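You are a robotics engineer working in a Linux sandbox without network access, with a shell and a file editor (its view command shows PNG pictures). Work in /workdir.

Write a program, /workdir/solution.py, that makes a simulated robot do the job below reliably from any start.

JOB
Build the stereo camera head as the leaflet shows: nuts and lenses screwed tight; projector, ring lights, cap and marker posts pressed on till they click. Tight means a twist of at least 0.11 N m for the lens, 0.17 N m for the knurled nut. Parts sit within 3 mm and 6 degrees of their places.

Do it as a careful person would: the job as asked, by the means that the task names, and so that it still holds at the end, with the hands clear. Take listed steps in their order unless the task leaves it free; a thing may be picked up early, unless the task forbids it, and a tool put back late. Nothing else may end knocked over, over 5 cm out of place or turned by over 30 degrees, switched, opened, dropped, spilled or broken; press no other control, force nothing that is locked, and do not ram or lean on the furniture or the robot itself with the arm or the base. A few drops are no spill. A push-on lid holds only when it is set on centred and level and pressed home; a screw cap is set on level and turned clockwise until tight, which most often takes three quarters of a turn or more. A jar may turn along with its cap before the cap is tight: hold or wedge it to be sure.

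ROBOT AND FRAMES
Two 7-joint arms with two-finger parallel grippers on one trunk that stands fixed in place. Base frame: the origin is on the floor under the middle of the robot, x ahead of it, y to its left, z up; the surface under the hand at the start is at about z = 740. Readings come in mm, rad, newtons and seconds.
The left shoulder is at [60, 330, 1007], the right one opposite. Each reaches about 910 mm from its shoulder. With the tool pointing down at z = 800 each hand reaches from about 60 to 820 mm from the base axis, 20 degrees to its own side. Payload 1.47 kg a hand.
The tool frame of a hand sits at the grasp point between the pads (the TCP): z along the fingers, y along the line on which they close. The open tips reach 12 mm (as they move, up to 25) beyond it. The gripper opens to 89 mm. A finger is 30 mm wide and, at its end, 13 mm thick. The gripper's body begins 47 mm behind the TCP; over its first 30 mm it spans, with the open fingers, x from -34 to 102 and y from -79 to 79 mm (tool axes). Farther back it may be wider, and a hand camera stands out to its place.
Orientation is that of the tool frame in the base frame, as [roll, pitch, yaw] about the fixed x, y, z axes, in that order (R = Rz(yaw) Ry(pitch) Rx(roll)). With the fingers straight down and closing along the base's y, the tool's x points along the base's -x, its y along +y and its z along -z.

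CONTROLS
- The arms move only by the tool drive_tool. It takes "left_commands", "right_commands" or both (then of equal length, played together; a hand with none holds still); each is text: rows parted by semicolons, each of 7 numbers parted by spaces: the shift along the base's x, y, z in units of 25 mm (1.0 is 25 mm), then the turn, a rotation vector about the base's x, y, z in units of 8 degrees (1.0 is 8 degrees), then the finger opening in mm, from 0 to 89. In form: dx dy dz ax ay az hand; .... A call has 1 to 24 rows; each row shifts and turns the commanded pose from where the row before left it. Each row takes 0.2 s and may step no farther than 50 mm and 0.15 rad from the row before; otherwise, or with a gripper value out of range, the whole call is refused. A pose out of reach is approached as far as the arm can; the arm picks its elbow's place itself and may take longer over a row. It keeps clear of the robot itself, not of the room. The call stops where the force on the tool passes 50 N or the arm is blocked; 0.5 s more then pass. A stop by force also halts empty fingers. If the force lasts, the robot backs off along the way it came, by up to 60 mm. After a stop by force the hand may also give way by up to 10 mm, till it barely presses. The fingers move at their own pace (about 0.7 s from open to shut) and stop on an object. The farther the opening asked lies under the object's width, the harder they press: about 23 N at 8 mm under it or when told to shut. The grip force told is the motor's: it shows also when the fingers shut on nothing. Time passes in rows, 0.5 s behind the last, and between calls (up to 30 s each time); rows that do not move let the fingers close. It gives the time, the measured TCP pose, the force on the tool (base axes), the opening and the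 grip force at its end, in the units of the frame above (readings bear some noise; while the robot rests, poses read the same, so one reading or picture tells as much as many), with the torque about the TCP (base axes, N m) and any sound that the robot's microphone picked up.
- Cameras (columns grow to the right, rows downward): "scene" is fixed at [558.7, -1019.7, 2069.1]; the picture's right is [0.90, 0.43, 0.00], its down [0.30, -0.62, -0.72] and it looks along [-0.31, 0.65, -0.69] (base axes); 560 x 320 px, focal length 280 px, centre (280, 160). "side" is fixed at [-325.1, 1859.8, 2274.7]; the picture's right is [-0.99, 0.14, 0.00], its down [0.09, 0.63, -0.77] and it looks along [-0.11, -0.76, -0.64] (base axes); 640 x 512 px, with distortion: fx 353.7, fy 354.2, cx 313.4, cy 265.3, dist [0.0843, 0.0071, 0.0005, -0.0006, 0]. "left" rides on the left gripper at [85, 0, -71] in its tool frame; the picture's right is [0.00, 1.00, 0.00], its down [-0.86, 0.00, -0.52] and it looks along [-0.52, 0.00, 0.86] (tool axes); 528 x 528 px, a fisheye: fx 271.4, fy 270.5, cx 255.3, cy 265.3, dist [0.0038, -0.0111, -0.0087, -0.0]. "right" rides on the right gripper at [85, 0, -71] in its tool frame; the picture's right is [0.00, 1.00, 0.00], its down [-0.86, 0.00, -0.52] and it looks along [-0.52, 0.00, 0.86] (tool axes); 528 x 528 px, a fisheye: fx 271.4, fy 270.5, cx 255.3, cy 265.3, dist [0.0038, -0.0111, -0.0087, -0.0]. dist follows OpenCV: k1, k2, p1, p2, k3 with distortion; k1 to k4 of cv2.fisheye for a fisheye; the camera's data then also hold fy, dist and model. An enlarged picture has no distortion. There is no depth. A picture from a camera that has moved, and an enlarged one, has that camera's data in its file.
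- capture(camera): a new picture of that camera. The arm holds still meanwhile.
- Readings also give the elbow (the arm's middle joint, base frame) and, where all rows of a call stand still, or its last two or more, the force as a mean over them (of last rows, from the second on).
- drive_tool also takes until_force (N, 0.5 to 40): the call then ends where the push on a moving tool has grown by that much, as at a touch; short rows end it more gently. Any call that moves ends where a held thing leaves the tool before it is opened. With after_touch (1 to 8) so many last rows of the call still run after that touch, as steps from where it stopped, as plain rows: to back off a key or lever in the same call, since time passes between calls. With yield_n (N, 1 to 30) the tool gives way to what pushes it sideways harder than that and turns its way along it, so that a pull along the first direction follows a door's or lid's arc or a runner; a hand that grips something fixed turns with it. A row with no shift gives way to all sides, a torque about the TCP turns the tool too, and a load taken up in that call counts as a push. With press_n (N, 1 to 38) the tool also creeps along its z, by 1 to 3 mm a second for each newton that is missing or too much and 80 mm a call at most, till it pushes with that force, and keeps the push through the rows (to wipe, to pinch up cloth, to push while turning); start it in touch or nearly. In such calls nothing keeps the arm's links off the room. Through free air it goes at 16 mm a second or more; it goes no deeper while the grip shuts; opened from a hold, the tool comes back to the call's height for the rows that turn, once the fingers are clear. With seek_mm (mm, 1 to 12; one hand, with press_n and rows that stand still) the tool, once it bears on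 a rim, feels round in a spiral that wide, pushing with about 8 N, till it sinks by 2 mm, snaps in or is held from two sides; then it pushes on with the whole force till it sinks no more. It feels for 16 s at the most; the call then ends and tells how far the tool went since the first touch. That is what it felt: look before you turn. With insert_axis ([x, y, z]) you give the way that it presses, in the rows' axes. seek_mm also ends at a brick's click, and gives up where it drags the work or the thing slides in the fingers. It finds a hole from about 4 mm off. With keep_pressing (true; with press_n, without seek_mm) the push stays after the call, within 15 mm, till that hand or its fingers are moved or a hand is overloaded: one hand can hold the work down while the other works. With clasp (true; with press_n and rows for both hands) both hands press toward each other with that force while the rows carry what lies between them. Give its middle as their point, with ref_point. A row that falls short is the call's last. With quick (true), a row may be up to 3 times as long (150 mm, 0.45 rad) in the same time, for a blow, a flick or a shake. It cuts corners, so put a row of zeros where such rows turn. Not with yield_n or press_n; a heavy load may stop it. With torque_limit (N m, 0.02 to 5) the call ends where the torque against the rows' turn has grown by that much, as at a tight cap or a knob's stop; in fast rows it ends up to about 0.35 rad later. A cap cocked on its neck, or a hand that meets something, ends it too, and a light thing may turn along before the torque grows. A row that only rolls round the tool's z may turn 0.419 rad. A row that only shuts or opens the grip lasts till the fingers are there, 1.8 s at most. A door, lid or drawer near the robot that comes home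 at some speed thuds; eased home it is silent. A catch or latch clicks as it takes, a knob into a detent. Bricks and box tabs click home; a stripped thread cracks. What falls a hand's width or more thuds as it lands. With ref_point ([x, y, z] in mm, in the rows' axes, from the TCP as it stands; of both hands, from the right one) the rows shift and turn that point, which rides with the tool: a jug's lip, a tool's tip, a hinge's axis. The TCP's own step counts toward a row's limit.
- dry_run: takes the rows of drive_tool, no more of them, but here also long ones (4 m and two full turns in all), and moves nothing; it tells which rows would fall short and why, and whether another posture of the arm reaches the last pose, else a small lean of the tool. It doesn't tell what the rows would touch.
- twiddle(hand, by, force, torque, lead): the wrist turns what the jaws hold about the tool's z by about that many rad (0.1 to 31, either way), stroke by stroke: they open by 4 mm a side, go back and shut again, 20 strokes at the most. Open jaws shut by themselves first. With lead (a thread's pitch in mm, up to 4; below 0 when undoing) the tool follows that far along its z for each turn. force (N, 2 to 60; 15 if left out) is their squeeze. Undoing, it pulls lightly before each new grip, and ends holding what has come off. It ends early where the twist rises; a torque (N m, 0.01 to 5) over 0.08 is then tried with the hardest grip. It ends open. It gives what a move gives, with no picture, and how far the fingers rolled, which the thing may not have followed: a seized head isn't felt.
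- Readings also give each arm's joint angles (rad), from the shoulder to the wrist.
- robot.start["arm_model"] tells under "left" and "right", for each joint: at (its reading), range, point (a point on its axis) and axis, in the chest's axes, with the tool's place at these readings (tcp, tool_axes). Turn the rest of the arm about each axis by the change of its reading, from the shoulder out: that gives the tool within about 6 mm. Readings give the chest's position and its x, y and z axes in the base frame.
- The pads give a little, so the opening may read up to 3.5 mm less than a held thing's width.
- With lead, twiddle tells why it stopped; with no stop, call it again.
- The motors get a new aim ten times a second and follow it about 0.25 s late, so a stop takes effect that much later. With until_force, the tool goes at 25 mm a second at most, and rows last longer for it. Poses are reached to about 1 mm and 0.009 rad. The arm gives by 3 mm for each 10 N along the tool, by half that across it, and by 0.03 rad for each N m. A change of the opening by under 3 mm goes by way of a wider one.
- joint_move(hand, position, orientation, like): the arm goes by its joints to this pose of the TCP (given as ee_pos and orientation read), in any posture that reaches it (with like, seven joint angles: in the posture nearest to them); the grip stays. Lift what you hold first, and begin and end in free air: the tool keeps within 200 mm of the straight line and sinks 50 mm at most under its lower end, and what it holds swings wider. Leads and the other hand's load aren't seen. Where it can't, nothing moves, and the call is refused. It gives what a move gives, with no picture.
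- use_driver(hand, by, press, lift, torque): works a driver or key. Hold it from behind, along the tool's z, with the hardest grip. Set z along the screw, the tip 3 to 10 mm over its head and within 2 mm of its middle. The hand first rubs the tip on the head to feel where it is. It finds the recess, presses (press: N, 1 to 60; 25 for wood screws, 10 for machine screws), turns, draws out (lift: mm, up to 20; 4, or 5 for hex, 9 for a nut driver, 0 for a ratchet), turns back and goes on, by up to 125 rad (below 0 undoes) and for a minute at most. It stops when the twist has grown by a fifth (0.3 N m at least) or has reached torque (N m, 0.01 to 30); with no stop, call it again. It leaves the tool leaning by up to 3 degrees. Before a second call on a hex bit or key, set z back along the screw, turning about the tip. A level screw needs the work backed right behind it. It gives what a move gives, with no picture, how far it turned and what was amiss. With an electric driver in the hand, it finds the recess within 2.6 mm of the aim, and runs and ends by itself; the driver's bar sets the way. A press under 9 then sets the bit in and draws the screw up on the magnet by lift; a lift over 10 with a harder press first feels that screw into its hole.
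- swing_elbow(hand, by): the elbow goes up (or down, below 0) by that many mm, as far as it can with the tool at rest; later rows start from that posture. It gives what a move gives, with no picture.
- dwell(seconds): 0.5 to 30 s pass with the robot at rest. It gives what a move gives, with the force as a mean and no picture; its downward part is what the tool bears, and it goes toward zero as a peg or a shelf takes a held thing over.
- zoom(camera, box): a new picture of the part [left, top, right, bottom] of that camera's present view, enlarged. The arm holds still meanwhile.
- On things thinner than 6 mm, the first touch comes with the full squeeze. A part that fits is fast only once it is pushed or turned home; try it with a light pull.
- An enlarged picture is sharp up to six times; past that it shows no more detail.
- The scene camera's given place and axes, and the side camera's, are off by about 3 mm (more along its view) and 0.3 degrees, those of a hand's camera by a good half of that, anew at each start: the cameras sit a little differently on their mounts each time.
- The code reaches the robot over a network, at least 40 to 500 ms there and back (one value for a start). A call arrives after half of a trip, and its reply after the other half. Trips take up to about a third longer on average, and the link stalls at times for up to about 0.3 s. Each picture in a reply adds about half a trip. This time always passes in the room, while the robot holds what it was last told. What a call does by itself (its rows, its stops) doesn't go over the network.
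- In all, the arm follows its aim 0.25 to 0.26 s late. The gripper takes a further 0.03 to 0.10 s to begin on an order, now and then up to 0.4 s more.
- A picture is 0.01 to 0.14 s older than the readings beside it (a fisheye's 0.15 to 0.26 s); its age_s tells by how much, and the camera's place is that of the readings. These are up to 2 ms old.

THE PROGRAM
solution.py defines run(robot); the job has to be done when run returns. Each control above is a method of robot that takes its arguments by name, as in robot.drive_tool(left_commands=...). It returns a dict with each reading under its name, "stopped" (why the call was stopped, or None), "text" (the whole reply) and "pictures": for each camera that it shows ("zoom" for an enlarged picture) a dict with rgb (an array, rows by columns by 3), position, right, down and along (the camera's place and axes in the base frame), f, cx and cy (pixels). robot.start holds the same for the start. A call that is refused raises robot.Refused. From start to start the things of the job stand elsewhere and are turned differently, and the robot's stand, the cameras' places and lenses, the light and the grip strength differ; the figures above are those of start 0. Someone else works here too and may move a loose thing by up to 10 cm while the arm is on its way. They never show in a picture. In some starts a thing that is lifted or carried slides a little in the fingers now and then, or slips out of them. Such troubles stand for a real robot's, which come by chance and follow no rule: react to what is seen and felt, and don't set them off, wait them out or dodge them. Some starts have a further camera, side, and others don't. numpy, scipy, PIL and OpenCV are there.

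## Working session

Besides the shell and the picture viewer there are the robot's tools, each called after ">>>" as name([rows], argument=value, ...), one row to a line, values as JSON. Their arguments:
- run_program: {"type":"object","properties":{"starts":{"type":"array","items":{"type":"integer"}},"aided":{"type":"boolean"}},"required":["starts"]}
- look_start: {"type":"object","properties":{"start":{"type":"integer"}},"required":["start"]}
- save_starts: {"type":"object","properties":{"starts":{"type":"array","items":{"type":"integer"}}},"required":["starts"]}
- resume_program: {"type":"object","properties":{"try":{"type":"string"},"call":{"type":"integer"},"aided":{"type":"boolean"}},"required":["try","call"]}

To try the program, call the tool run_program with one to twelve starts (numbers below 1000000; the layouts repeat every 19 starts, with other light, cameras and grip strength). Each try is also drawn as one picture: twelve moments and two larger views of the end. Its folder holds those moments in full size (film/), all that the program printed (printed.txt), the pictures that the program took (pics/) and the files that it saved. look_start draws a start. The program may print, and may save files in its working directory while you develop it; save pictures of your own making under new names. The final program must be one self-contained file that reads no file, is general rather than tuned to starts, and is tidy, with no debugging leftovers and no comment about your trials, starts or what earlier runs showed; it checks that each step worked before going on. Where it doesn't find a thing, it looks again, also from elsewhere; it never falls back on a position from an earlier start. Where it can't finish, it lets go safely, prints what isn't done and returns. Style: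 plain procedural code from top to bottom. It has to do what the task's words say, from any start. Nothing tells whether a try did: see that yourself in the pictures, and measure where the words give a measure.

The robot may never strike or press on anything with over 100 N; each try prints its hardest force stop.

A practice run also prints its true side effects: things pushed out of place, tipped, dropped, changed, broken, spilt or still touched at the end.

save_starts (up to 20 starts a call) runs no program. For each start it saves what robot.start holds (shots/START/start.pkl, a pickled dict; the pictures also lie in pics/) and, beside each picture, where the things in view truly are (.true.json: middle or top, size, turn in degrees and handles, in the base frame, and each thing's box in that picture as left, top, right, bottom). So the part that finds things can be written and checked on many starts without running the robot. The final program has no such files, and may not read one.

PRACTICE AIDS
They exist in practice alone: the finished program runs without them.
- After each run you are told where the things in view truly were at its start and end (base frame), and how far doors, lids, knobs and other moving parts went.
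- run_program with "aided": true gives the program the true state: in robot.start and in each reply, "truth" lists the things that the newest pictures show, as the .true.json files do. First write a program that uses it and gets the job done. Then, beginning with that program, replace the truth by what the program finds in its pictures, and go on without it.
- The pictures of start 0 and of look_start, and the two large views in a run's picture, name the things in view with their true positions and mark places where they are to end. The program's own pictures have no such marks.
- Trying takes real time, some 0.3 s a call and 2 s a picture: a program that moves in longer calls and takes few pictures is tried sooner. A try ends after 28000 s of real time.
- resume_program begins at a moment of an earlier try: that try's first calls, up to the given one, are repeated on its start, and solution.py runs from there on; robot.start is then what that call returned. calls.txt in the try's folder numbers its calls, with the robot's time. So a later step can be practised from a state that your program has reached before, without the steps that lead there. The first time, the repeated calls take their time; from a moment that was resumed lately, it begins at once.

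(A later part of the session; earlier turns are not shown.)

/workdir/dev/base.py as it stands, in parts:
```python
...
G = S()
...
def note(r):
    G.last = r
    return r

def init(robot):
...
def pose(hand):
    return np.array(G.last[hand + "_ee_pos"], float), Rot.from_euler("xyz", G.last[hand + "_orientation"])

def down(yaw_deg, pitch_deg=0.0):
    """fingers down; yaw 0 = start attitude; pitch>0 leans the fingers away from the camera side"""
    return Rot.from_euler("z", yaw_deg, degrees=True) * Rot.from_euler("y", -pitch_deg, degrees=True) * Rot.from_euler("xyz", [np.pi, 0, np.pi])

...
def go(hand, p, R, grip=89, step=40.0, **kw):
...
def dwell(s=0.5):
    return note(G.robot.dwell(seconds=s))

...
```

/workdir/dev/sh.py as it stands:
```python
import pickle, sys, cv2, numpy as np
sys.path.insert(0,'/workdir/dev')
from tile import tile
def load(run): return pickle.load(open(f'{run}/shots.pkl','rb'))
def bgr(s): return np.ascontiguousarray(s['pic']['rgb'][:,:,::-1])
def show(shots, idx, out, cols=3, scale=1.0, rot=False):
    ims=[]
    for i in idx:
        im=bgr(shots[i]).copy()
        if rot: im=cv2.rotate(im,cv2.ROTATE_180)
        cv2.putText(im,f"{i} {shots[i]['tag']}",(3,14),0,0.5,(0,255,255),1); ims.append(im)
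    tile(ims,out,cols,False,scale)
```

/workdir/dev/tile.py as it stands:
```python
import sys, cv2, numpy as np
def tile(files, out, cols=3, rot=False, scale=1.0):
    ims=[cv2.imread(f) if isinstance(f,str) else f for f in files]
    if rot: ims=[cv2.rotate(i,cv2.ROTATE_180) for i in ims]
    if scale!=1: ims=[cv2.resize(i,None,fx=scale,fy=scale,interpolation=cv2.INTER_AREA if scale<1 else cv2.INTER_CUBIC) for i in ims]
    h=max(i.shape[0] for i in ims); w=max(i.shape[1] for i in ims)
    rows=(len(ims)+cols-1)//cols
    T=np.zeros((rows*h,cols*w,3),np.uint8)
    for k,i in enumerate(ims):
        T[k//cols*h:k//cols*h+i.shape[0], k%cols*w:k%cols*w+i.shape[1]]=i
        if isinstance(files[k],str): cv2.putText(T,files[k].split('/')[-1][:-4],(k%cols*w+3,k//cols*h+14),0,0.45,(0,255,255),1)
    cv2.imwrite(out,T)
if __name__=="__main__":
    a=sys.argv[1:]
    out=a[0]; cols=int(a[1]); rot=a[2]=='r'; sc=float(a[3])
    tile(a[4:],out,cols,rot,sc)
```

View /workdir/v/a.png

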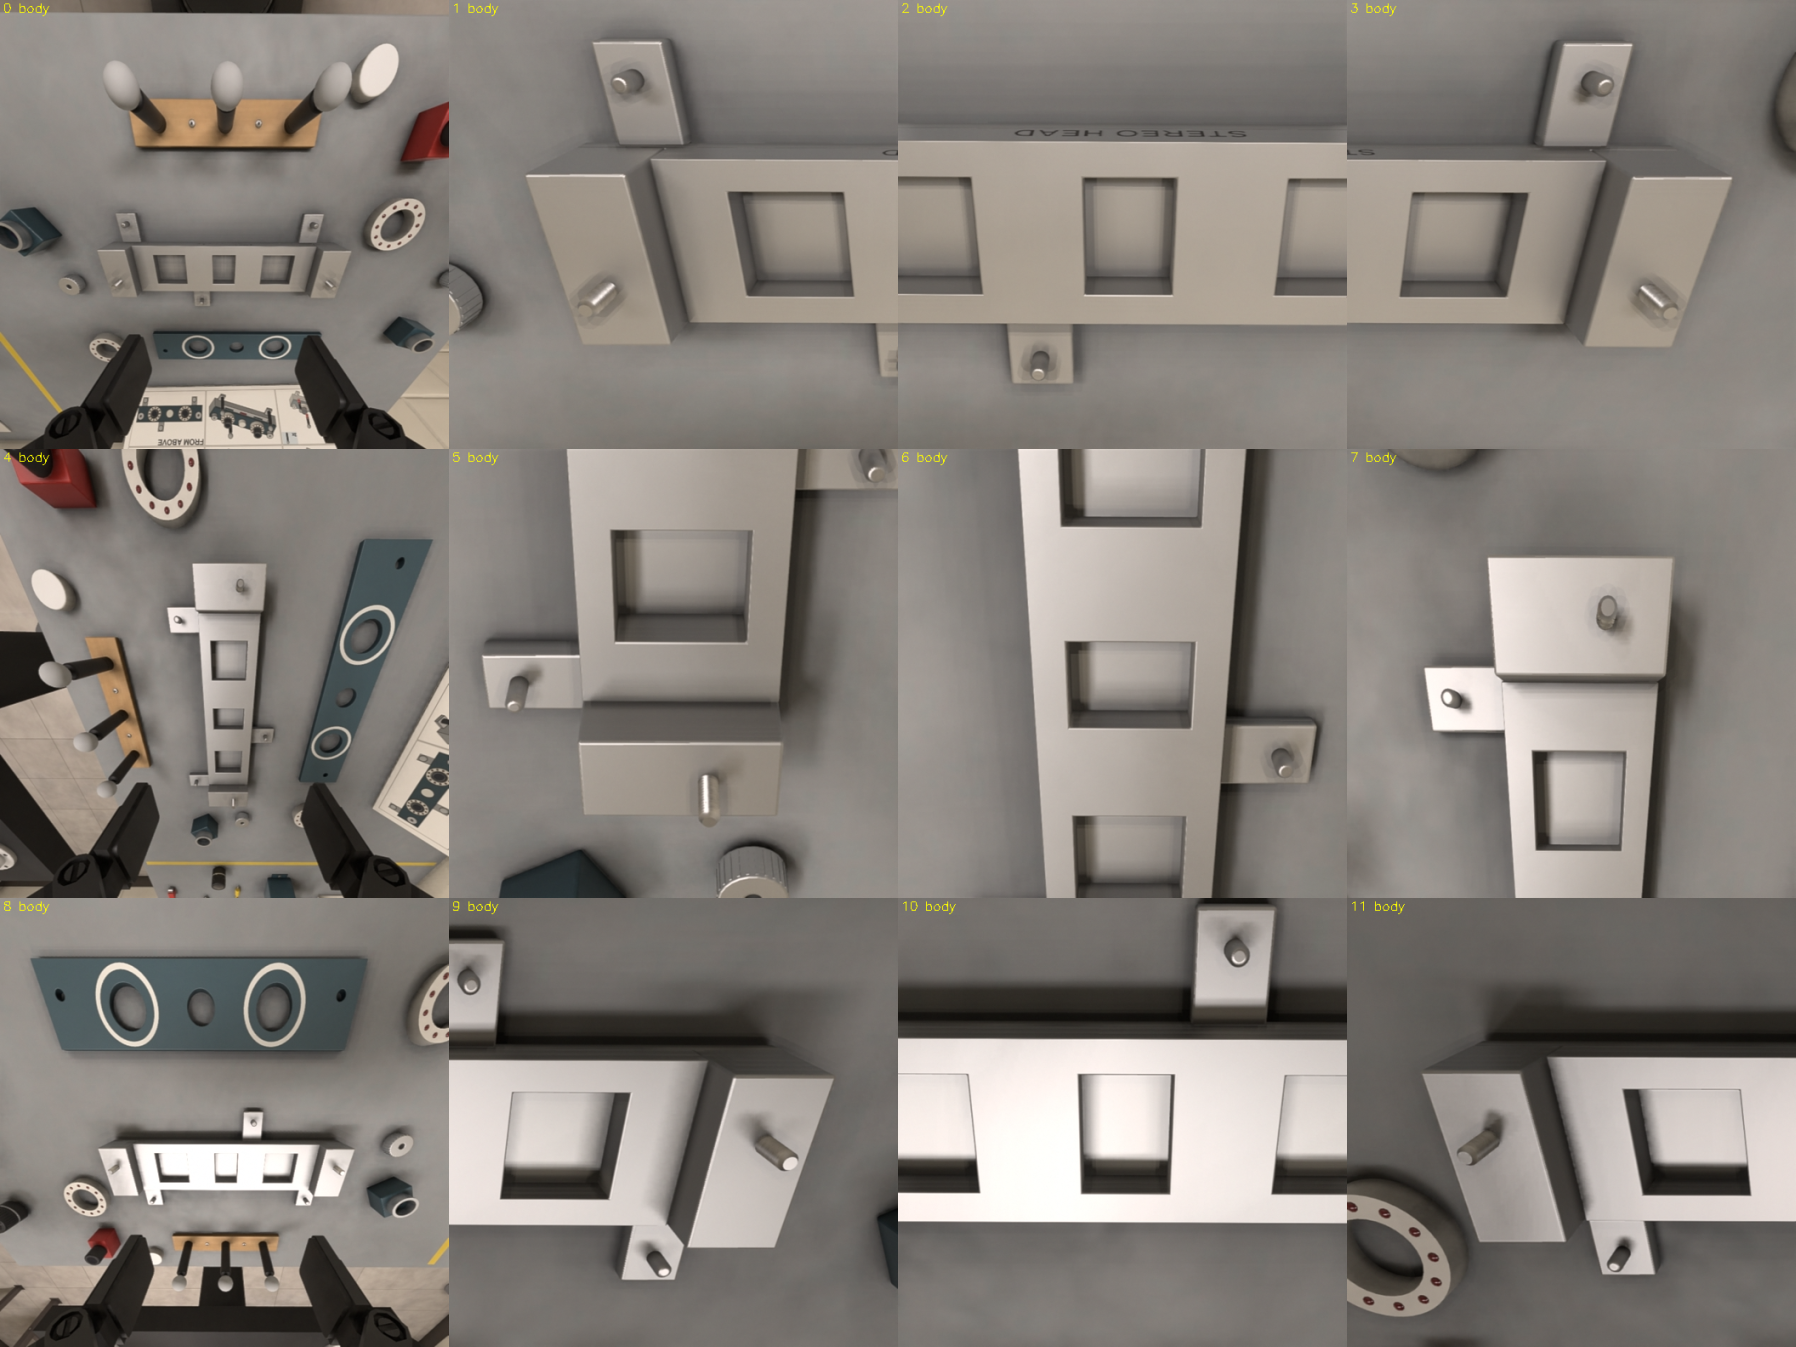

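View /workdir/v/b.png

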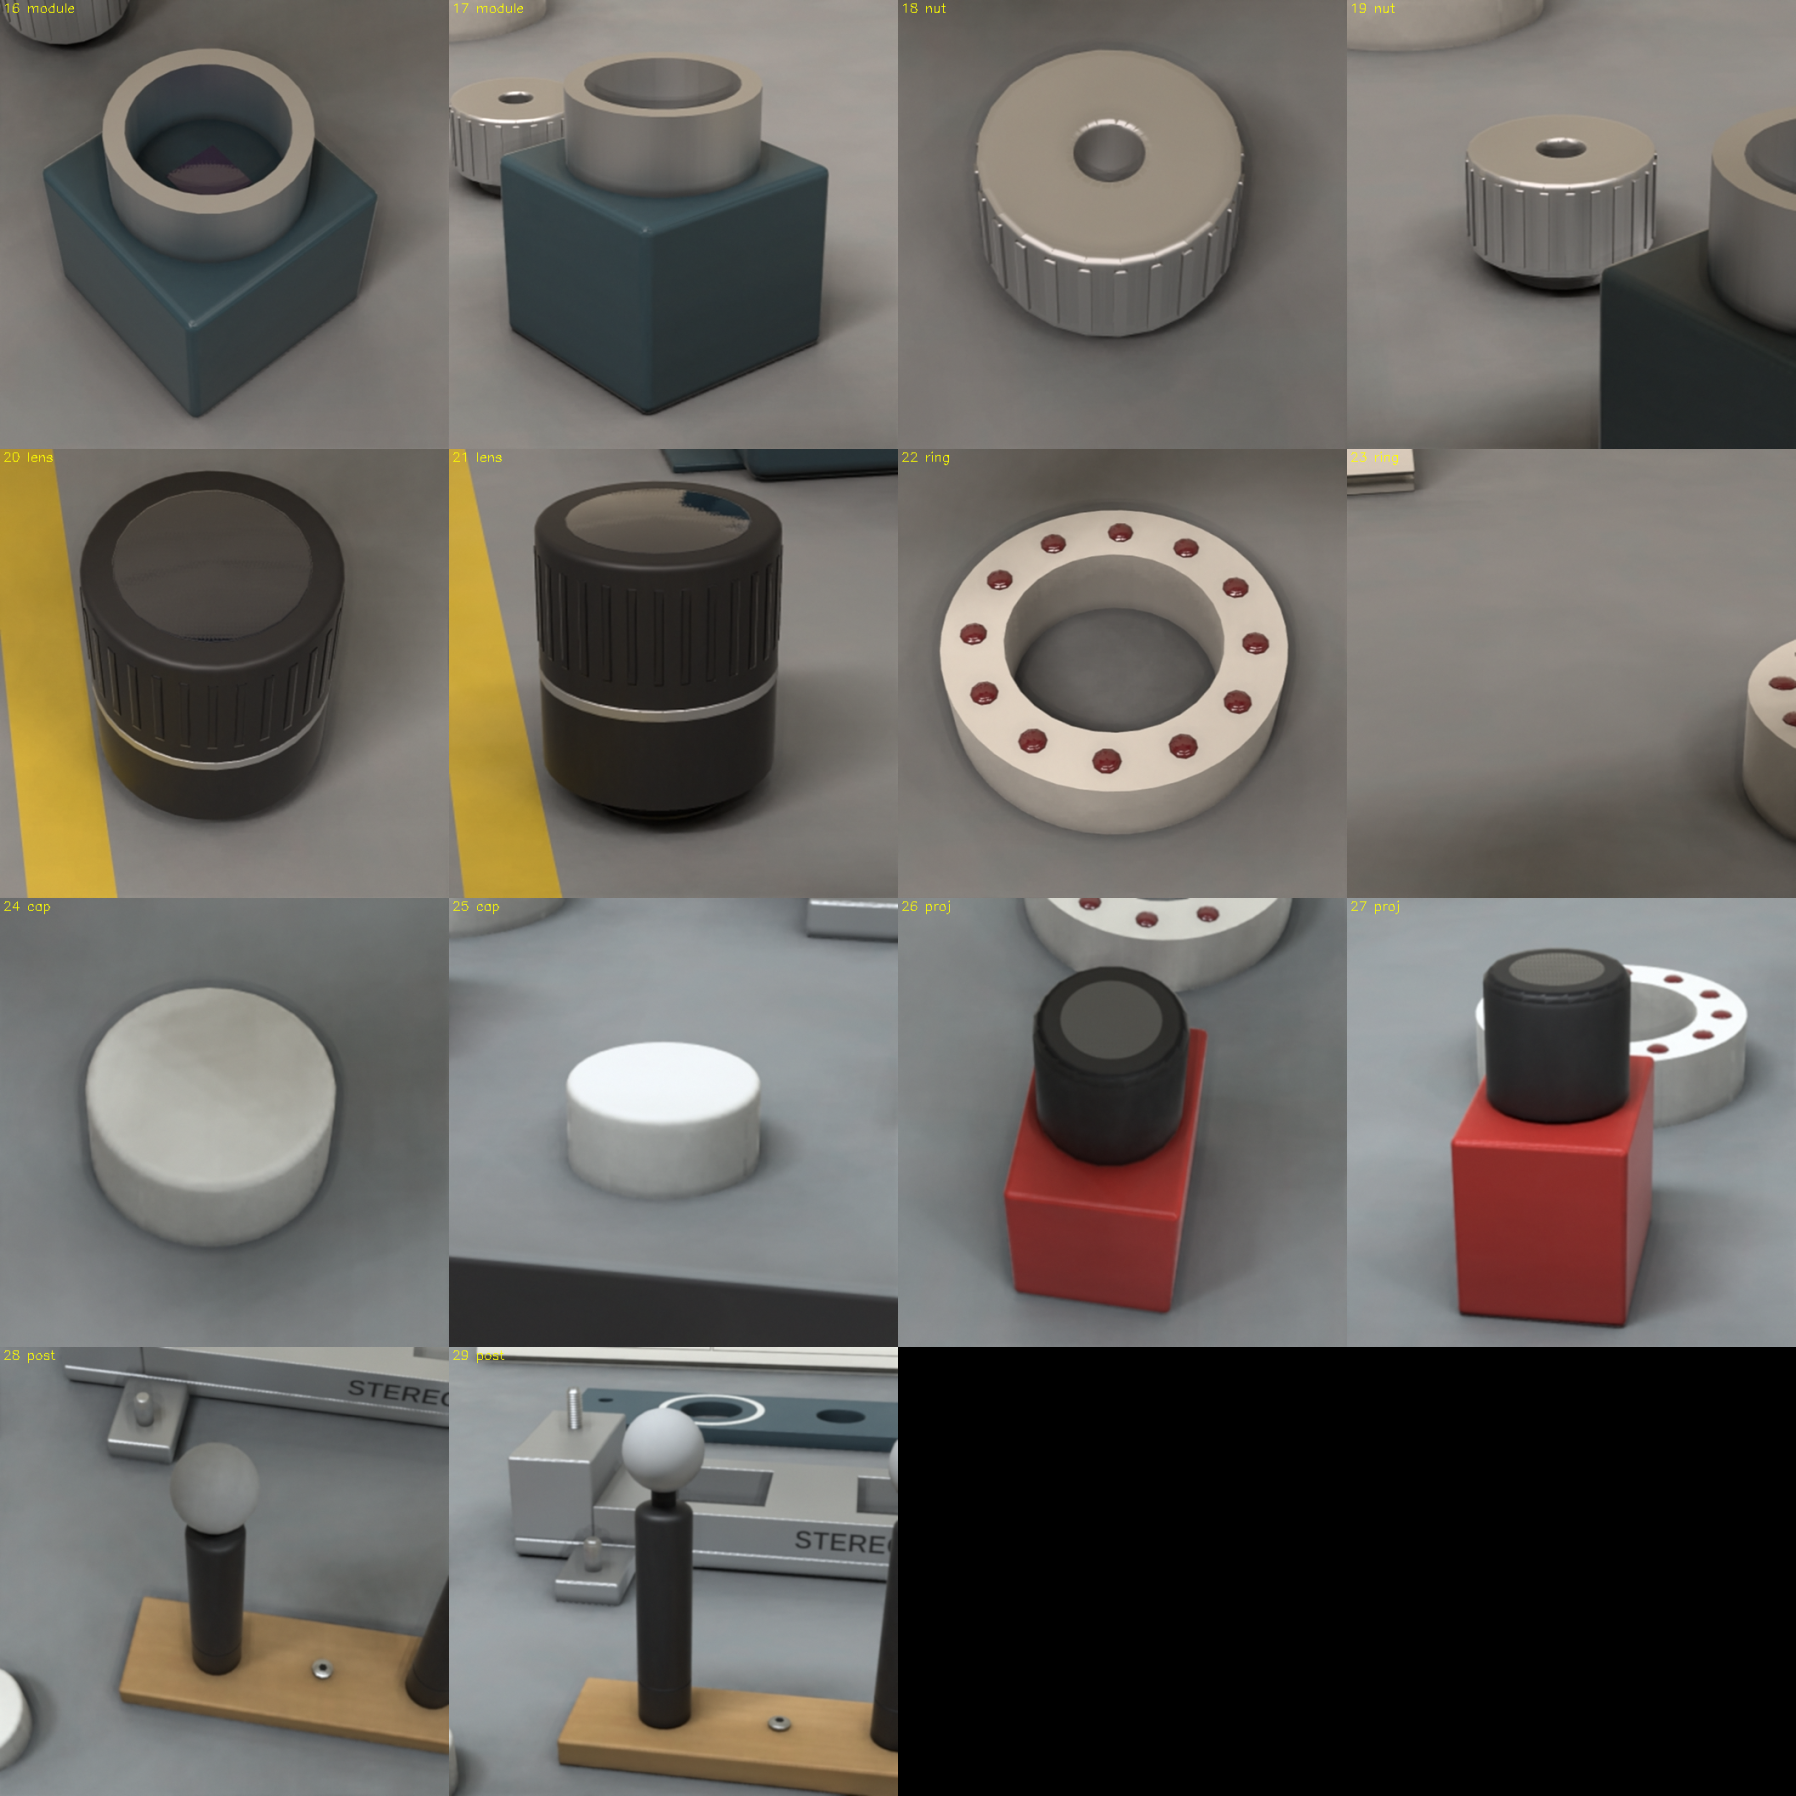

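```bash
cd /workdir; cat > dev/geo.py <<'EOF'
import numpy as np, cv2, pickle, sys
from scipy.spatial.transform import Rotation as Rot
from scipy.ndimage import map_coordinates, gaussian_filter
from scipy.optimize import least_squares

def cam_of(pic, err=None):
    A=np.array([pic['right'],pic['down'],pic['along']],float)
    u,_,vt=np.linalg.svd(A); A=u@vt
    p=np.array(pic['position'],float)
    if err is not None:
        p=p+A.T@err[:3]; A=Rot.from_rotvec(np.array(err[3:6])*1e-3).as_matrix().T@A
    return p,A,pic['f'],np.array([pic['cx'],pic['cy']])
def proj(cam,P):
    p,A,f,c=cam; q=(np.atleast_2d(P)-p)@A.T
    return q[:,:2]/q[:,2:]*f+c
def ray(cam,uv):
    p,A,f,c=cam; uv=np.atleast_2d(uv)
    return np.c_[(uv-c)/f,np.ones(len(uv))]@A
def onplane(cam,uv,z):
    d=ray(cam,uv); return cam[0]+d*((z-cam[0][2])/d[:,2])[:,None]
def ortho(pic,z,x0,x1,y0,y1,res,err=None):
    cam=cam_of(pic,err)
    xs=np.arange(x1,x0,-res); ys=np.arange(y1,y0,-res)
    Y,X=np.meshgrid(ys,xs)
    uv=proj(cam,np.c_[X.ravel(),Y.ravel(),np.full(X.size,z)]).astype(np.float32)
    return cv2.remap(pic['rgb'][:,:,::-1],uv[:,0].reshape(X.shape),uv[:,1].reshape(X.shape),cv2.INTER_LINEAR)
def tri(cams,uvs):
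    M=np.zeros((3,3)); b=np.zeros(3)
    for c,uv in zip(cams,uvs):
        d=ray(c,uv)[0]; d/=np.linalg.norm(d); K=np.eye(3)-np.outer(d,d); M+=K; b+=K@c[0]
    return np.linalg.solve(M,b)
EOF
python3 - <<'EOF'
import sys; sys.path.insert(0,'dev')
from sh import *; from geo import *
s=load('runs/005_start0')
k=1/0.85
def T(*obs):
    cams=[];uvs=[]
    for i,x,y in obs:
        cams.append(cam_of(s[i]['pic'])); uvs.append([(x-(i%4)*449)*k,(y-(i//4)*449)*k])
    return np.round(tri(cams,uvs)-[595,-10,740],1)
print('block corner -y near',T((1,527,176),(5,584,814),(9,774,1247)))
print('block corner -y far',T((1,583,344),(5,778,814),(9,833,1078)))
print('block inner corner -y near',T((1,624,176),(5,580,743),(9,689,1247)))
print('pocket -y outer near',T((1,729,192),(5,616,642),(9,608,1198)))
print('pocket -y inner far',T((1,853,296),(5,753,530),(9,512,1092)))
print('mid pocket -y near',T((2,1083,178),(6,1072,728),(10,1170,1193)))
print('mid pocket +y far',T((2,1173,295),(6,1196,642),(10,1078,1074)))
print('peg -y',T((1,621,84),(5,514,705),(9,663,1271)))
print('peg +y',T((3,1604,86),(7,1448,697),(11,1614,1266)))
print('peg far',T((2,1038,374),(6,1285,770),(10,1241,957)))
print('stud -y',T((1,585,310),(5,710,820),(9,790,1164)))
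print('stud +y',T((3,1670,313),(7,1607,606),(11,1465,1157)))
print('tab -y corner',T((1,594,42),(5,489,708),(9,674,1279)))
print('tab -y corner2',T((1,661,41),(5,483,657),(9,622,1279)))
for i in (1,2,3,5,9): print({k:v for k,v in s[i]['pic'].items() if k!='rgb'}, s[i]['pose'])
EOF
```

```text
block corner -y near [ -28.3 -134.8   40.5]
block corner -y far [  28.9 -134.7   40.9]
block inner corner -y near [ -28.2 -106.4   40.4]
pocket -y outer near [-18.2 -82.5  24.3]
pocket -y inner far [ 19.2 -45.5  23.7]
mid pocket -y near [-17.8 -13.3  24.4]
mid pocket +y far [19.5 14.2 24.2]
peg -y [ -50.3 -110.2   20.1]
peg +y [-49.6 101.4  20.5]
peg far [ 50.7 -30.2  20.8]
stud -y [   8.2 -120.7   55.6]
stud +y [  9.  121.4  55.8]
tab -y corner [ -60.7 -120.7    9.6]
tab -y corner2 [ -60.8 -100.2    9.3]
{'position': array([508. , -11.3, 979.1]), 'right': array([-2.e-04,  1.e+00,  9.e-04]), 'down': array([ 8.556e-01, -3.000e-04,  5.176e-01]), 'along': array([ 5.176e-01,  8.000e-04, -8.556e-01]), 'f': 800.7, 'cx': 621.0, 'cy': 419.1, 'age_s': 0.236} ([592.8, -11.1, 907.8], [-3.141, 0.002, 3.141])
{'position': array([508. , -11.3, 979.1]), 'right': array([-1.e-04,  1.e+00,  9.e-04]), 'down': array([ 8.556e-01, -3.000e-04,  5.176e-01]), 'along': array([ 5.176e-01,  8.000e-04, -8.556e-01]), 'f': 895.3, 'cx': 261.2, 'cy': 424.2, 'age_s': 0.259} ([592.8, -11.1, 907.8], [-3.141, 0.002, 3.141])
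{'position': array([508. , -11.3, 979.1]), 'right': array([-1.e-04,  1.e+00,  9.e-04]), 'down': array([ 8.556e-01, -3.000e-04,  5.176e-01]), 'along': array([ 5.176e-01,  8.000e-04, -8.556e-01]), 'f': 801.8, 'cx': -100.6, 'cy': 418.0, 'age_s': 0.245} ([592.8, -11.1, 907.8], [-3.141, 0.002, 3.141])
{'position': array([596. ,  77.4, 977.8]), 'right': array([1.0e+00, 1.7e-03, 1.0e-04]), 'down': array([ 0.0015, -0.8558,  0.5173]), 'along': array([ 0.001 , -0.5173, -0.8558]), 'f': 1119.1, 'cx': 274.2, 'cy': 81.9, 'age_s': 0.261} ([596.1, -7.5, 906.6], [3.14, 0.002, 1.572])
{'position': array([680.6, -10.3, 980.9]), 'right': array([-8.0e-04, -1.0e+00, -3.1e-03]), 'down': array([-8.581e-01, -8.000e-04,  5.136e-01]), 'along': array([-0.5136,  0.0031, -0.8581]), 'f': 810.2, 'cx': -98.5, 'cy': 426.5, 'age_s': 0.258} ([595.6, -9.9, 909.2], [-3.14, -0.005, -0.002])
```

```bash
cd /workdir; cat > dev/mfit.py <<'EOF'
from geo import *
class M:
    def __init__(s): s.P=[]; s.T=[]; s.boxes=[]; s.cyls=[]; s.sil=[]; s.balls=[]
    def line(s,a,b,n=10,m=0.08):
        a=np.array(a,float); b=np.array(b,float); t=np.linspace(m,1-m,n)[:,None]
        s.P.append(a+(b-a)*t); s.T.append(np.tile((b-a)/np.linalg.norm(b-a),(n,1)))
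    def rect(s,x0,x1,y0,y1,z,n=10):
        c=[(x0,y0,z),(x1,y0,z),(x1,y1,z),(x0,y1,z)]
        for i in range(4): s.line(c[i],c[(i+1)%4],n)
    def circle(s,x,y,r,z,n=40):
        a=np.arange(n)*2*np.pi/n
        s.P.append(np.c_[x+r*np.cos(a),y+r*np.sin(a),np.full(n,z)]); s.T.append(np.c_[-np.sin(a),np.cos(a),0*a])
    def box(s,x0,x1,y0,y1,z0,z1): s.boxes.append((np.array([x0,y0,z0],float),np.array([x1,y1,z1],float)))
    def cyl(s,x,y,r,z0,z1,n=8):
        s.cyls.append((x,y,r,z0,z1))
        if n: s.sil.append((x,y,r,z0,z1,n))
    def samples(s,eye):
        P=list(s.P); T=list(s.T)
        for x,y,r,z0,z1,n in s.sil:
            d=eye[:2]-[x,y]; D=np.linalg.norm(d); a0=np.arctan2(d[1],d[0]); da=np.arccos(min(r/D,1))
            for a in (a0+da,a0-da):
                P.append(np.c_[np.full(n,x+r*np.cos(a)),np.full(n,y+r*np.sin(a)),z0+(z1-z0)*np.linspace(.12,.88,n)]); T.append(np.tile([0,0,1.],(n,1)))
        for x,y,z,r in s.balls:
            c=np.array([x,y,z]); d=eye-c; D=np.linalg.norm(d); d/=D; u=np.cross(d,[0,0,1.]); u/=np.linalg.norm(u); v=np.cross(d,u)
            a=np.arange(40)*2*np.pi/40; rr=r*np.sqrt(1-(r/D)**2)
            P.append(c+d*r*r/D+rr*(np.outer(np.cos(a),u)+np.outer(np.sin(a),v))); T.append(np.outer(-np.sin(a),u)+np.outer(np.cos(a),v))
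        return np.vstack(P),np.vstack(T)
    def visible(s,P,eye,e=0.15):
        d=eye-P; d=np.where(np.abs(d)<1e-9,1e-9,d); vis=np.ones(len(P),bool)
        for lo,hi in s.boxes:
            t0=(lo+e-P)/d; t1=(hi-e-P)/d
            a=np.minimum(t0,t1).max(1); b=np.maximum(t0,t1).min(1)
            vis&=~((a<b)&(b>0)&(a<1))
        for x,y,r,z0,z1 in s.cyls:
            q=P[:,:2]-[x,y]; A=(d[:,:2]**2).sum(1); B=(q*d[:,:2]).sum(1); C=(q**2).sum(1)-(r-e)**2
            D=B*B-A*C; sq=np.sqrt(np.maximum(D,0)); t0=(z0+e-P[:,2])/d[:,2]; t1=(z1-e-P[:,2])/d[:,2]
            a=np.maximum((-B-sq)/A,np.minimum(t0,t1)); b=np.minimum((-B+sq)/A,np.maximum(t0,t1))
            vis&=~((D>0)&(a<b)&(b>0)&(a<1))
        return vis
def search(img,uv,nrm,rng,thr=1.5):
    k=np.arange(-rng-2,rng+2.01,0.5); tg=nrm[:,::-1]*[1,-1]
    prof=0
    for o in (-2,-1,0,1,2):
        q=(uv[:,None]+k[None,:,None]*nrm[:,None]+o*tg[:,None]).astype(np.float32)
        prof=prof+cv2.remap(img,q[...,0],q[...,1],cv2.INTER_LINEAR,borderMode=cv2.BORDER_REPLICATE)/5
    g=np.sqrt(((prof[:,2:]-prof[:,:-2])**2).mean(2)); k=k[1:-1]
    pk=(g[:,1:-1]>=g[:,2:])&(g[:,1:-1]>g[:,:-2]); kk=k[1:-1]
    sc=np.where(pk,np.sqrt(g[:,1:-1])*np.exp(-0.5*(kk/(0.7*rng))**2),0)
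    j=sc.argmax(1); i=np.arange(len(j)); a,b,c=g[i,j],g[i,j+1],g[i,j+2]
    off=kk[j]+0.5*np.clip(0.5*(a-c)/np.minimum(a-2*b+c,-1e-6),-1,1)
    return off,np.where(sc.max(1)>0,np.clip((b-thr)/6,0,1),0)
def multifit(pics,build,th,free,place,ranges=(10,6,4,3,2,2),prior=None,draw=None):
    """th: dict; build(th)->M ; place(th,i)->(R,t,err) """
    imgs=[cv2.GaussianBlur(p['rgb'].astype(np.float32),(0,0),0.8) for p in pics]
    th=dict(th)
    def projall(th):
        m=build(th); out=[]
        for i,p in enumerate(pics):
            R,t,err=place(th,i); cam=cam_of(p,err); eye=R.T@(cam[0]-t)
            P,T=m.samples(eye); out.append((proj(cam,P@R.T+t),P,T,eye,cam,R,t))
        return m,out
    for rng in ranges:
        m,out=projall(th); data=[]
        for img,(uv,P,T,eye,cam,R,t) in zip(imgs,out):
            tg=proj(cam,(P+0.01*T)@R.T+t)-uv; tg/=np.linalg.norm(tg,axis=1)[:,None]; nrm=tg[:,::-1]*[1,-1]
            ok=m.visible(P,eye)&(uv>4).all(1)&(uv<523).all(1)
            off,w=search(img,np.clip(uv,0,527),nrm,rng); data.append((ok,uv+off[:,None]*nrm,nrm,w))
        def res(th):
            _,out=projall(th)
            return np.concatenate([((o[0]-q)*n).sum(1)[ok] for o,(ok,q,n,w) in zip(out,data)])
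        w0=np.concatenate([w[ok] for ok,q,n,w in data]); r0=res(th)
        J=np.array([(res({**th,k:th[k]+0.01})-r0)/0.01 for k in free]).T
        dx=np.zeros(len(free)); L=np.array([1/prior[k][1]**2 if prior and k in prior else 1e-3 for k in free]); x0=np.array([th[k]-prior[k][0] if prior and k in prior else 0 for k in free])
        for it in range(10):
            r=r0+J@dx; w=w0/(1+(r/(0.25*rng+0.1))**2)
            H=J.T@(J*w[:,None])+np.diag(L); dx=-np.linalg.solve(H,J.T@(w*r0)+L*x0)
        for k,d in zip(free,dx): th[k]+=d
    r=r0+J@dx; print('n',len(r),'mad',np.median(np.abs(r[w0>0.5])),'good',(w0>0.5).mean())
    if draw:
        m,out=projall(th); ims=[]
        for p,o,(ok,q,n,w) in zip(pics,out,data):
            im=cv2.resize(np.ascontiguousarray(p['rgb'][:,:,::-1]),None,fx=draw[2],fy=draw[2],interpolation=cv2.INTER_CUBIC)
            for u,ww in zip(o[0][ok],w[ok]): cv2.circle(im,tuple(np.round(((u+.5)*draw[2]-.5)*16).astype(int)),16,(0,255,0) if ww>.5 else (0,0,255),-1,cv2.LINE_AA,4)
            ims.append(im)
        from tile import tile; tile(ims,draw[0],draw[1])
    return th
def Rz(d): return Rot.from_euler('z',d,degrees=True).as_matrix()
EOF
cat > dev/fit_body.py <<'EOF'
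import sys; sys.path.insert(0,'dev')
from sh import *; from mfit import *
s=load('runs/005_start0'); idx=[1,2,3,5,6,7,9,10,11,13,14,15]
pics=[s[i]['pic'] for i in idx]
th=dict(X=595,Y=-10,Z=740,yaw=0,hw=29,hl=135,zb=24,ze=40,yi=106.5,py=64,pw=18.6,px=18.6,mw=13.6,mx=18.6,zt=9,tx=61,tw=10,y1=-110,y2=101,y3=-30,pegx=50,pegr=3,pegz=20,sx=8,sy=121,sr=3,sz=55,pf=10,pegt=2.2)
for k in range(6): th['e%d'%k]=0
for v in range(4):
    for k in range(6): th['v%d%d'%(v,k)]=0
def build(t):
    m=M(); hw=t['hw']; hl=t['hl']
    for sg in (-1,1):
        m.line((sg*hw,-t['yi'],t['zb']),(sg*hw,t['yi'],t['zb']),50,.02)
        a,b=sorted((sg*t['yi'],sg*hl)); m.rect(-hw,hw,a,b,t['ze']); m.box(-hw,hw,a,b,0,t['ze'])
        m.rect(-t['px'],t['px'],sg*t['py']-t['pw'],sg*t['py']+t['pw'],t['zb'])
        m.cyl(t['sx'],sg*t['sy'],t['sr'],t['ze'],t['sz'])
        m.circle(t['sx'],sg*t['sy'],t['sr']-.6,t['sz'],12)
        m.line((-hw,sg*t['yi'],t['zb']),(hw,sg*t['yi'],t['zb']))
    m.rect(-t['mx'],t['mx'],-t['mw'],t['mw'],t['zb'])
    m.box(-hw,hw,-hl,hl,0,t['zb'])
    for sg,y in ((-1,t['y1']),(-1,t['y2']),(1,t['y3'])):
        m.line((sg*hw,y-t['tw'],t['zt']),(sg*t['tx'],y-t['tw'],t['zt'])); m.line((sg*hw,y+t['tw'],t['zt']),(sg*t['tx'],y+t['tw'],t['zt'])); m.line((sg*t['tx'],y-t['tw'],t['zt']),(sg*t['tx'],y+t['tw'],t['zt']))
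        m.cyl(sg*t['pegx'],y,t['pegr'],t['zt'],t['pegz'],5); m.circle(sg*t['pegx'],y,t['pegt'],t['pegz'],12)
    return m
def place(t,i):
    return Rz(t['yaw']),np.array([t['X'],t['Y'],t['Z']],float),np.array([t['e%d'%k]+t['v%d%d'%(i//3,k)] for k in range(6)])
geo='hw hl zb ze yi py pw px mw mx zt tx tw y1 y2 y3 pegx pegr pegz sx sy sr sz pegt'.split()
E=['e%d'%k for k in range(6)]; V=['v%d%d'%(v,k) for v in range(4) for k in range(6)]
prior={k:(0,1.5 if int(k[-1])<3 else 3) for k in E}
th=multifit(pics,build,th,['X','Y','yaw']+E,place,(12,8,6),prior)
th=multifit(pics,build,th,['X','Y','yaw']+E+geo,place,(6,4,3,2,2),prior,('v/a.png',4,0.9))
print({k:round(float(v),2) for k,v in th.items() if k[0]!='v'})
prior.update({k:(0,.3 if int(k[-1])<3 else 1) for k in V})
th=multifit(pics,build,th,['X','Y','yaw']+E+geo+V,place,(3,2,2),prior)
print({k:round(float(v),2) for k,v in th.items()})
EOF
time python3 dev/fit_body.py
```

```text
n 2572 mad 0.7230862338933479 good 0.9650077760497667
n 2574 mad 0.34831458988086506 good 0.9397824397824398
{'X': 595.11, 'Y': -9.62, 'Z': 740.0, 'yaw': -0.23, 'hw': 29.11, 'hl': 135.96, 'zb': 23.36, 'ze': 39.24, 'yi': 106.65, 'py': 64.46, 'pw': 18.88, 'px': 18.88, 'mw': 13.82, 'mx': 19.0, 'zt': 8.71, 'tx': 61.2, 'tw': 10.6, 'y1': -111.03, 'y2': 100.95, 'y3': -30.39, 'pegx': 50.43, 'pegr': 3.0, 'pegz': 19.75, 'sx': 8.09, 'sy': 121.16, 'sr': 2.95, 'sz': 55.72, 'pf': 10.0, 'pegt': 1.99, 'e0': -0.86, 'e1': -0.24, 'e2': 0.57, 'e3': 0.51, 'e4': -1.27, 'e5': -0.54}
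n 2575 mad 0.32007503462408005 good 0.9425242718446601
{'X': 595.12, 'Y': -9.75, 'Z': 740.0, 'yaw': -0.25, 'hw': 29.06, 'hl': 135.75, 'zb': 24.32, 'ze': 40.21, 'yi': 106.38, 'py': 64.35, 'pw': 18.84, 'px': 18.85, 'mw': 13.81, 'mx': 18.96, 'zt': 9.77, 'tx': 61.08, 'tw': 10.6, 'y1': -110.81, 'y2': 100.72, 'y3': -30.34, 'pegx': 50.33, 'pegr': 2.99, 'pegz': 20.8, 'sx': 8.07, 'sy': 120.99, 'sr': 2.96, 'sz': 56.63, 'pf': 10.0, 'pegt': 1.97, 'e0': -0.9, 'e1': 0.2, 'e2': 0.14, 'e3': 0.43, 'e4': -1.0, 'e5': -0.23, 'v00': 0.05, 'v01': -0.05, 'v02': -0.02, 'v03': -0.13, 'v04': -0.78, 'v05': -0.64, 'v10': -0.1, 'v11': 0.19, 'v12': -0.12, 'v13': 0.07, 'v14': 0.32, 'v15': 0.05, 'v20': 0.06, 'v21': -0.1, 'v22': -0.1, 'v23': -0.32, 'v24': 0.14, 'v25': 0.35, 'v30': -0.05, 'v31': -0.04, 'v32': 0.24, 'v33': 0.42, 'v34': 0.21, 'v35': 0.21}
real	0m13.192s
user	0m12.967s
sys	0m0.419s
```

View /workdir/v/a.png

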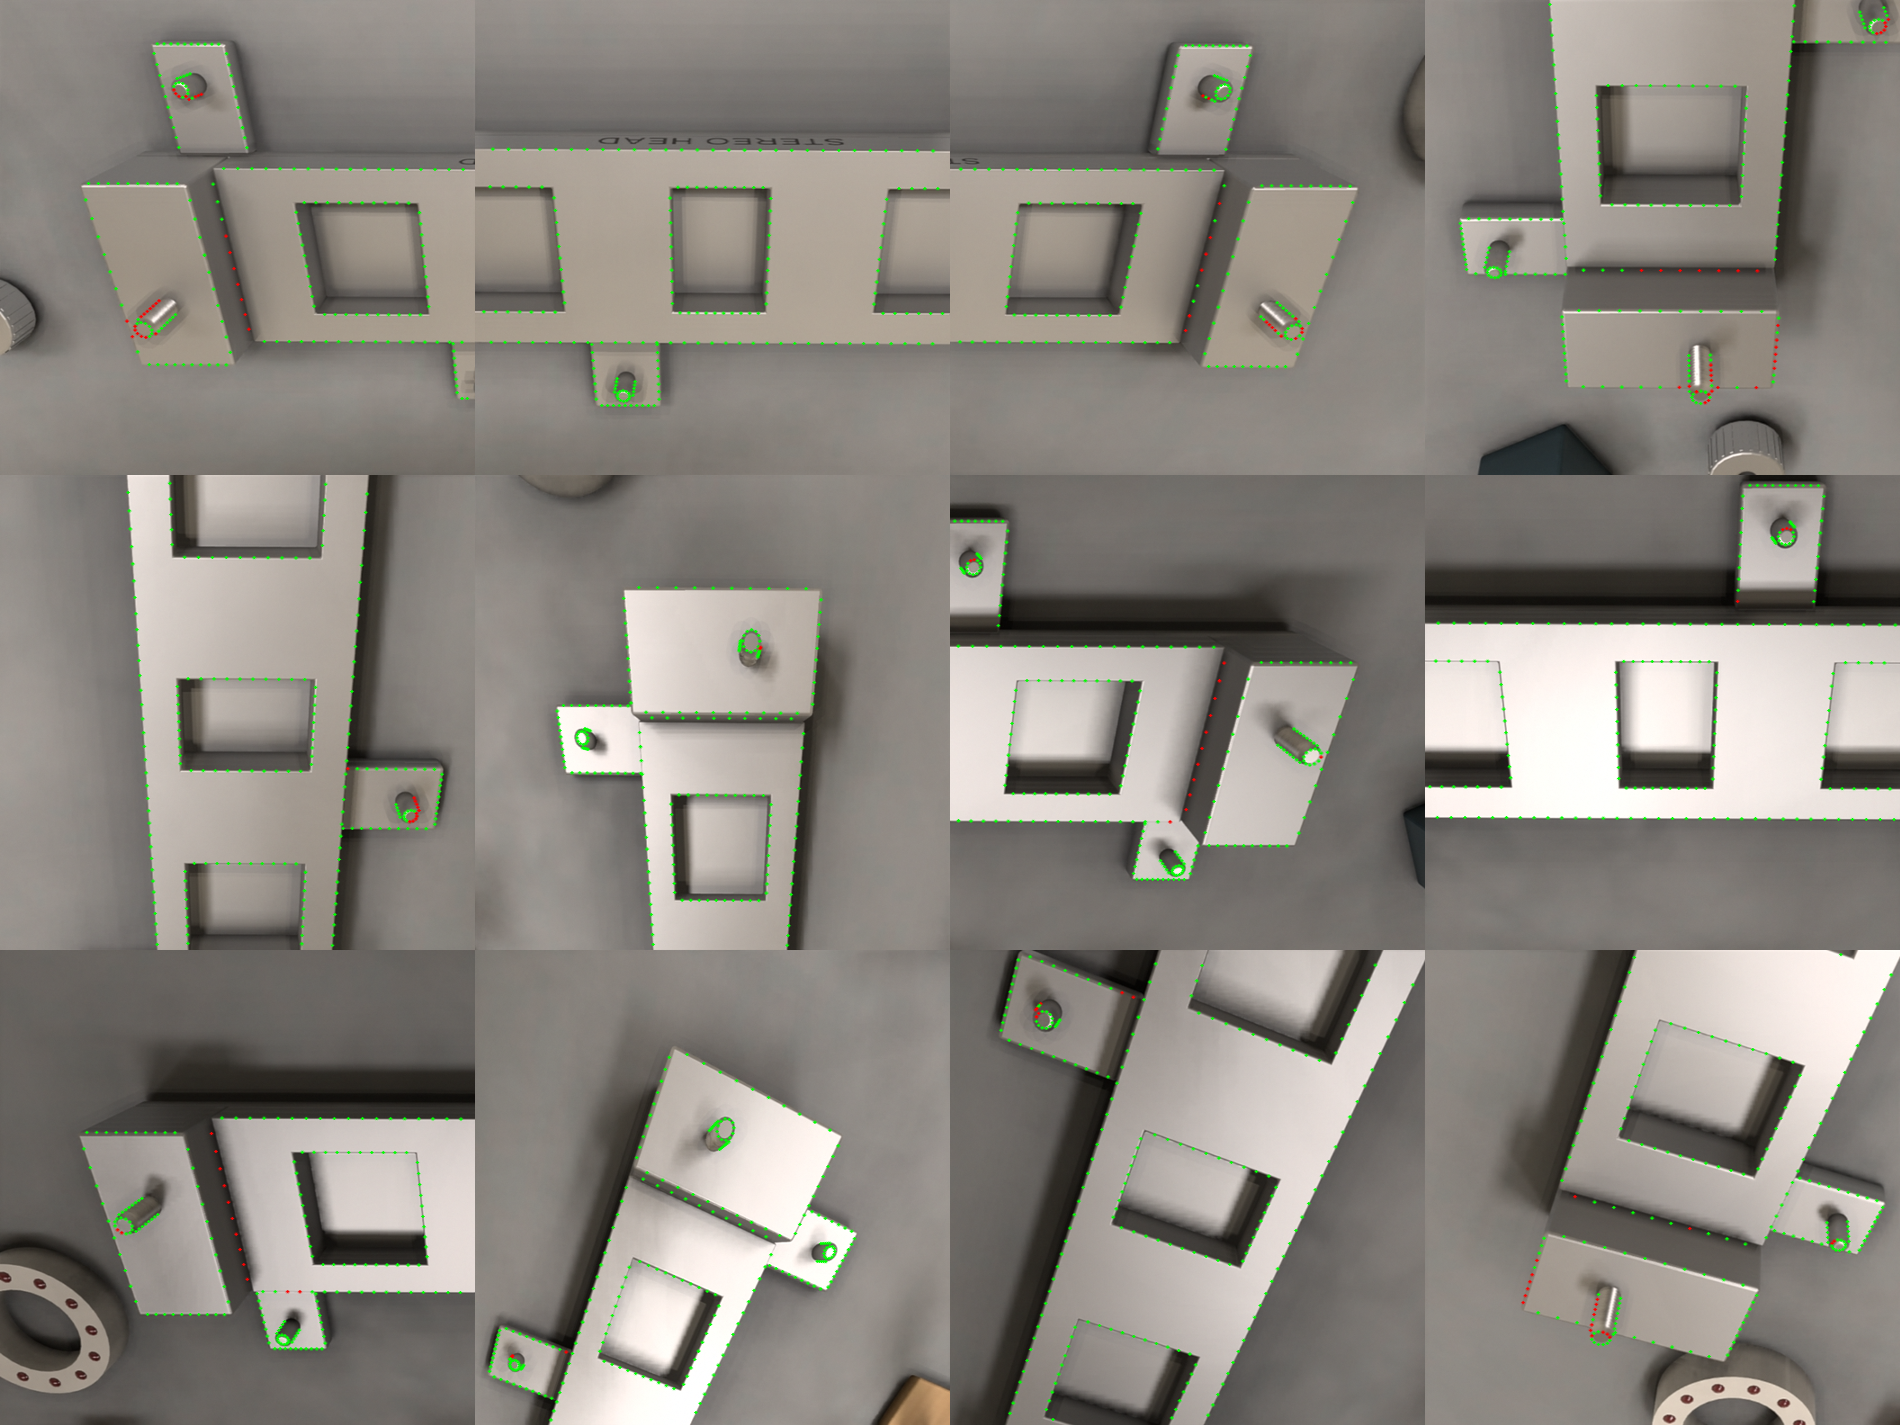

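```bash
cd /workdir; cat dev/base.py > solution.py; cat >> solution.py <<'EOF'
def run(robot):
    init(robot)
    h="right"
    T=np.array([480,-300,800.])
    go(h,T,down(-60))
    for i in range(4): go(h,T,down(-60))
    def step(d, w=(0,0,0), n=1, grip=89, **kw):
        a=pose(h)
        row=" ".join("%.4f"%v for v in list(np.array(d)/25/n)+list(np.array(w)/8/n))+" %.1f"%grip
        note(robot.drive_tool(right_commands=";".join([row]*n), **kw)); b=pose(h)
        print("step",d,w,"->",np.round(b[0]-a[0],1),np.round(np.degrees((b[1]*a[1].inv()).as_rotvec()),2),"pos",b[0],G.last["stopped"],G.last["right_contact_force"],G.last["right_finger_gap"],G.last["clock"])
    for i in range(2): step((0,0,0))
    for i in range(5): step((.5,0,0))
    for i in range(5): step((-.5,0,0))
    for i in range(4): step((0,.5,0))
    for i in range(4): step((0,-.5,0))
    for i in range(3): step((0,0,-5))
    for i in range(3): step((0,0,5))
    for i in range(3): step((0,0,0),(0,0,.3))
    for i in range(3): step((0,0,0),(0,0,-.3))
    for i in range(3): step((0,0,0),(.3,0,0))
    for i in range(3): step((0,0,0),(-.3,0,0))
    for g in (89,70,58,45,36,25,13,0):
        go(h,[480,-300,775],down(-60),g); step((0,0,0),grip=g)
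        step((0,0,-30),n=15,grip=g,until_force=3)
        if g==89: print(G.last["text"]); print(G.last.keys())
        dwell(0.5); print("   gap",G.last["right_finger_gap"],"z",pose(h)[0][2],G.last["right_mean force"])
    go(h,[480,-300,850],down(-60))
    r=robot.dry_run(right_commands="11 11 -3.7 0 0 0 89"); print(r)
    r=robot.dry_run(right_commands="10 9 -3.7 0 0 0 89"); print(r)
    r=robot.dry_run(right_commands="5 5 -3.7 0 0 0 89"); print(r)
EOF
```

```text
(no output)
```

>>> run_program(starts=[0])

```text
start 0: the program ran to its end; ended at 101 s after 79 calls; force stops 0; side effects: none; picture: runs/006_start0/film.png
truly, at the start (base frame, mm): face plate middle [738.0, 13.0, 744.0], turned -90.0 degrees; camera module middle [699.0, 272.0, 761.0], turned 164.0 degrees; camera module middle [553.0, -229.0, 761.0], turned 30.0 degrees; dot projector middle [468.0, 179.0, 765.0], turned 91.0 degrees; diffuser cap middle [429.0, 112.0, 746.0], turned 123.0 degrees; lens middle [523.0, 299.0, 759.0], turned -42.0 degrees; ring light middle [545.0, 182.0, 747.0], turned -178.0 degrees; knurled nut middle [610.0, 293.0, 748.0], turned -43.0 degrees; lens middle [575.0, -403.0, 759.0], turned 93.0 degrees; ring light middle [741.0, -201.0, 747.0], turned 48.0 degrees; knurled nut middle [621.0, -211.0, 748.0], turned 160.0 degrees; marker post middle [460.0, 50.0, 789.0], turned 90.0 degrees; marker post middle [460.0, -10.0, 789.0], turned 90.0 degrees; marker post middle [460.0, -70.0, 789.0], turned 90.0 degrees; stereo head body middle [595.0, -10.0, 767.0], turned -90.0 degrees
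truly, at the end (base frame, mm): face plate middle [738.0, 13.0, 744.0], turned -90.0 degrees; camera module middle [699.0, 272.0, 761.0], turned 164.0 degrees; camera module middle [553.0, -229.0, 761.0], turned 30.0 degrees; dot projector middle [468.0, 179.0, 765.0], turned 91.0 degrees; diffuser cap middle [429.0, 112.0, 746.0], turned 123.0 degrees; lens middle [523.0, 299.0, 759.0], turned -42.0 degrees; ring light middle [545.0, 182.0, 747.0], turned -178.0 degrees; knurled nut middle [610.0, 293.0, 748.0], turned -43.0 degrees; lens middle [575.0, -403.0, 759.0], turned 93.0 degrees; ring light middle [741.0, -201.0, 747.0], turned 48.0 degrees; knurled nut middle [621.0, -211.0, 748.0], turned 160.0 degrees; marker post middle [460.0, 50.0, 789.0], turned 90.0 degrees; marker post middle [460.0, -10.0, 789.0], turned 90.0 degrees; marker post middle [460.0, -70.0, 789.0], turned 90.0 degrees; red plug middle [445.0, -518.0, 747.0], turned 0.0 degrees; yellow plug middle [622.0, -508.0, 746.0], turned 0.0 degrees
5] gap 25.0 0.1 t 81.5
step (0, 0, 0) (0, 0, 0) -> [-0.1  0.  -0.1] [0. 0. 0.] pos [ 480.5 -299.3  774.1] None [-0.1, -0.3, 0.4] 25.0 82.5
step (0, 0, -30) (0, 0, 0) -> [-0.1 -1.4 -9. ] [-0.1  -0.06  0.  ] pos [ 480.4 -300.7  765.1] stopped in row 7 (right hand): the force on the tool changed by as much as was asked; the commanded pose now lies on the row's line, as far along as the tool got [-0.7, -0.1, 0.9] 25.3 84.7
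   gap 25.3 z 765.1 [0.43, -0.22, 0.43]
go right [ 480 -300  775] err [-0.6 -0.8 -0.9] [0.18 0.14 0.09] None J [1.011, 0.346, -0.904, 2.407, 0.513, 0.578, -2.402] F [0.6, 0.0, -0.3] gap 13.2 0.0 t 87.1
step (0, 0, 0) (0, 0, 0) -> [0.3 0.  0.1] [0. 0. 0.] pos [ 479.7 -300.8  774.2] None [0.2, 0.7, -0.9] 13.2 88.2
step (0, 0, -30) (0, 0, 0) -> [ 0.7  0.7 -8.9] [-0.1  -0.06  0.  ] pos [ 480.4 -300.1  765.3] stopped in row 7 (right hand): the force on the tool changed by as much as was asked; the commanded pose now lies on the row's line, as far along as the tool got [-0.9, -0.3, 0.7] 12.7 90.5
   gap 12.7 z 765.5 [0.22, 0.09, 0.07]
go right [ 480 -300  775] err [-0.1  0.   0.3] [-0.29 -0.06  0.09] None J [1.016, 0.342, -0.904, 2.409, 0.496, 0.572, -2.382] F [-0.3, 0.4, 0.5] gap 0.1 18.1 t 93.4
step (0, 0, 0) (0, 0, 0) -> [0. 0. 0.] [0. 0. 0.] pos [ 479.9 -300.   775.3] None [0.1, -0.2, 0.7] 0.1 94.4
step (0, 0, -30) (0, 0, 0) -> [ -0.8   1.5 -10.6] [0. 0. 0.] pos [ 479.1 -298.5  764.7] stopped in row 7 (right hand): the force on the tool changed by as much as was asked; the commanded pose now lies on the row's line, as far along as the tool got [0.2, 0.4, -0.9] 0.1 96.7
   gap 0.1 z 764.5 [-0.01, -0.13, 0.15]
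go right [ 480 -300  850] err [ 0.5 -0.5  0.8] [ 0.1  -0.18  0.03] None J [1.204, 0.04, -1.136, 2.388, 0.054, 0.735, -2.066] F [0.2, 0.0, 0.1] gap 88.8 0.0 t 99.6
{'stopped': None, 'text': 'right hand would fall short: row 1 (row 1: the arm is stretched; short by 40.0 mm and 0.0 rad; no clear posture reaches the last pose from here; it does with the tool turned by [0.262, -0.454, 0.0] rad about the base axes)', 'right hand would fall short': 'row 1 (row 1: the arm is stretched; short by 40.0 mm and 0.0 rad; no clear posture reaches the last pose from here; it does with the tool turned by [0.262, -0.454, 0.0] rad about the base axes)', 'pictures': {}}
{'stopped': None, 'text': 'every row is in reach', 'every row is in reach': '', 'pictures': {}}
{'stopped': None, 'text': 'every row is in reach', 'every row is in reach': '', 'pictures': {}}
```

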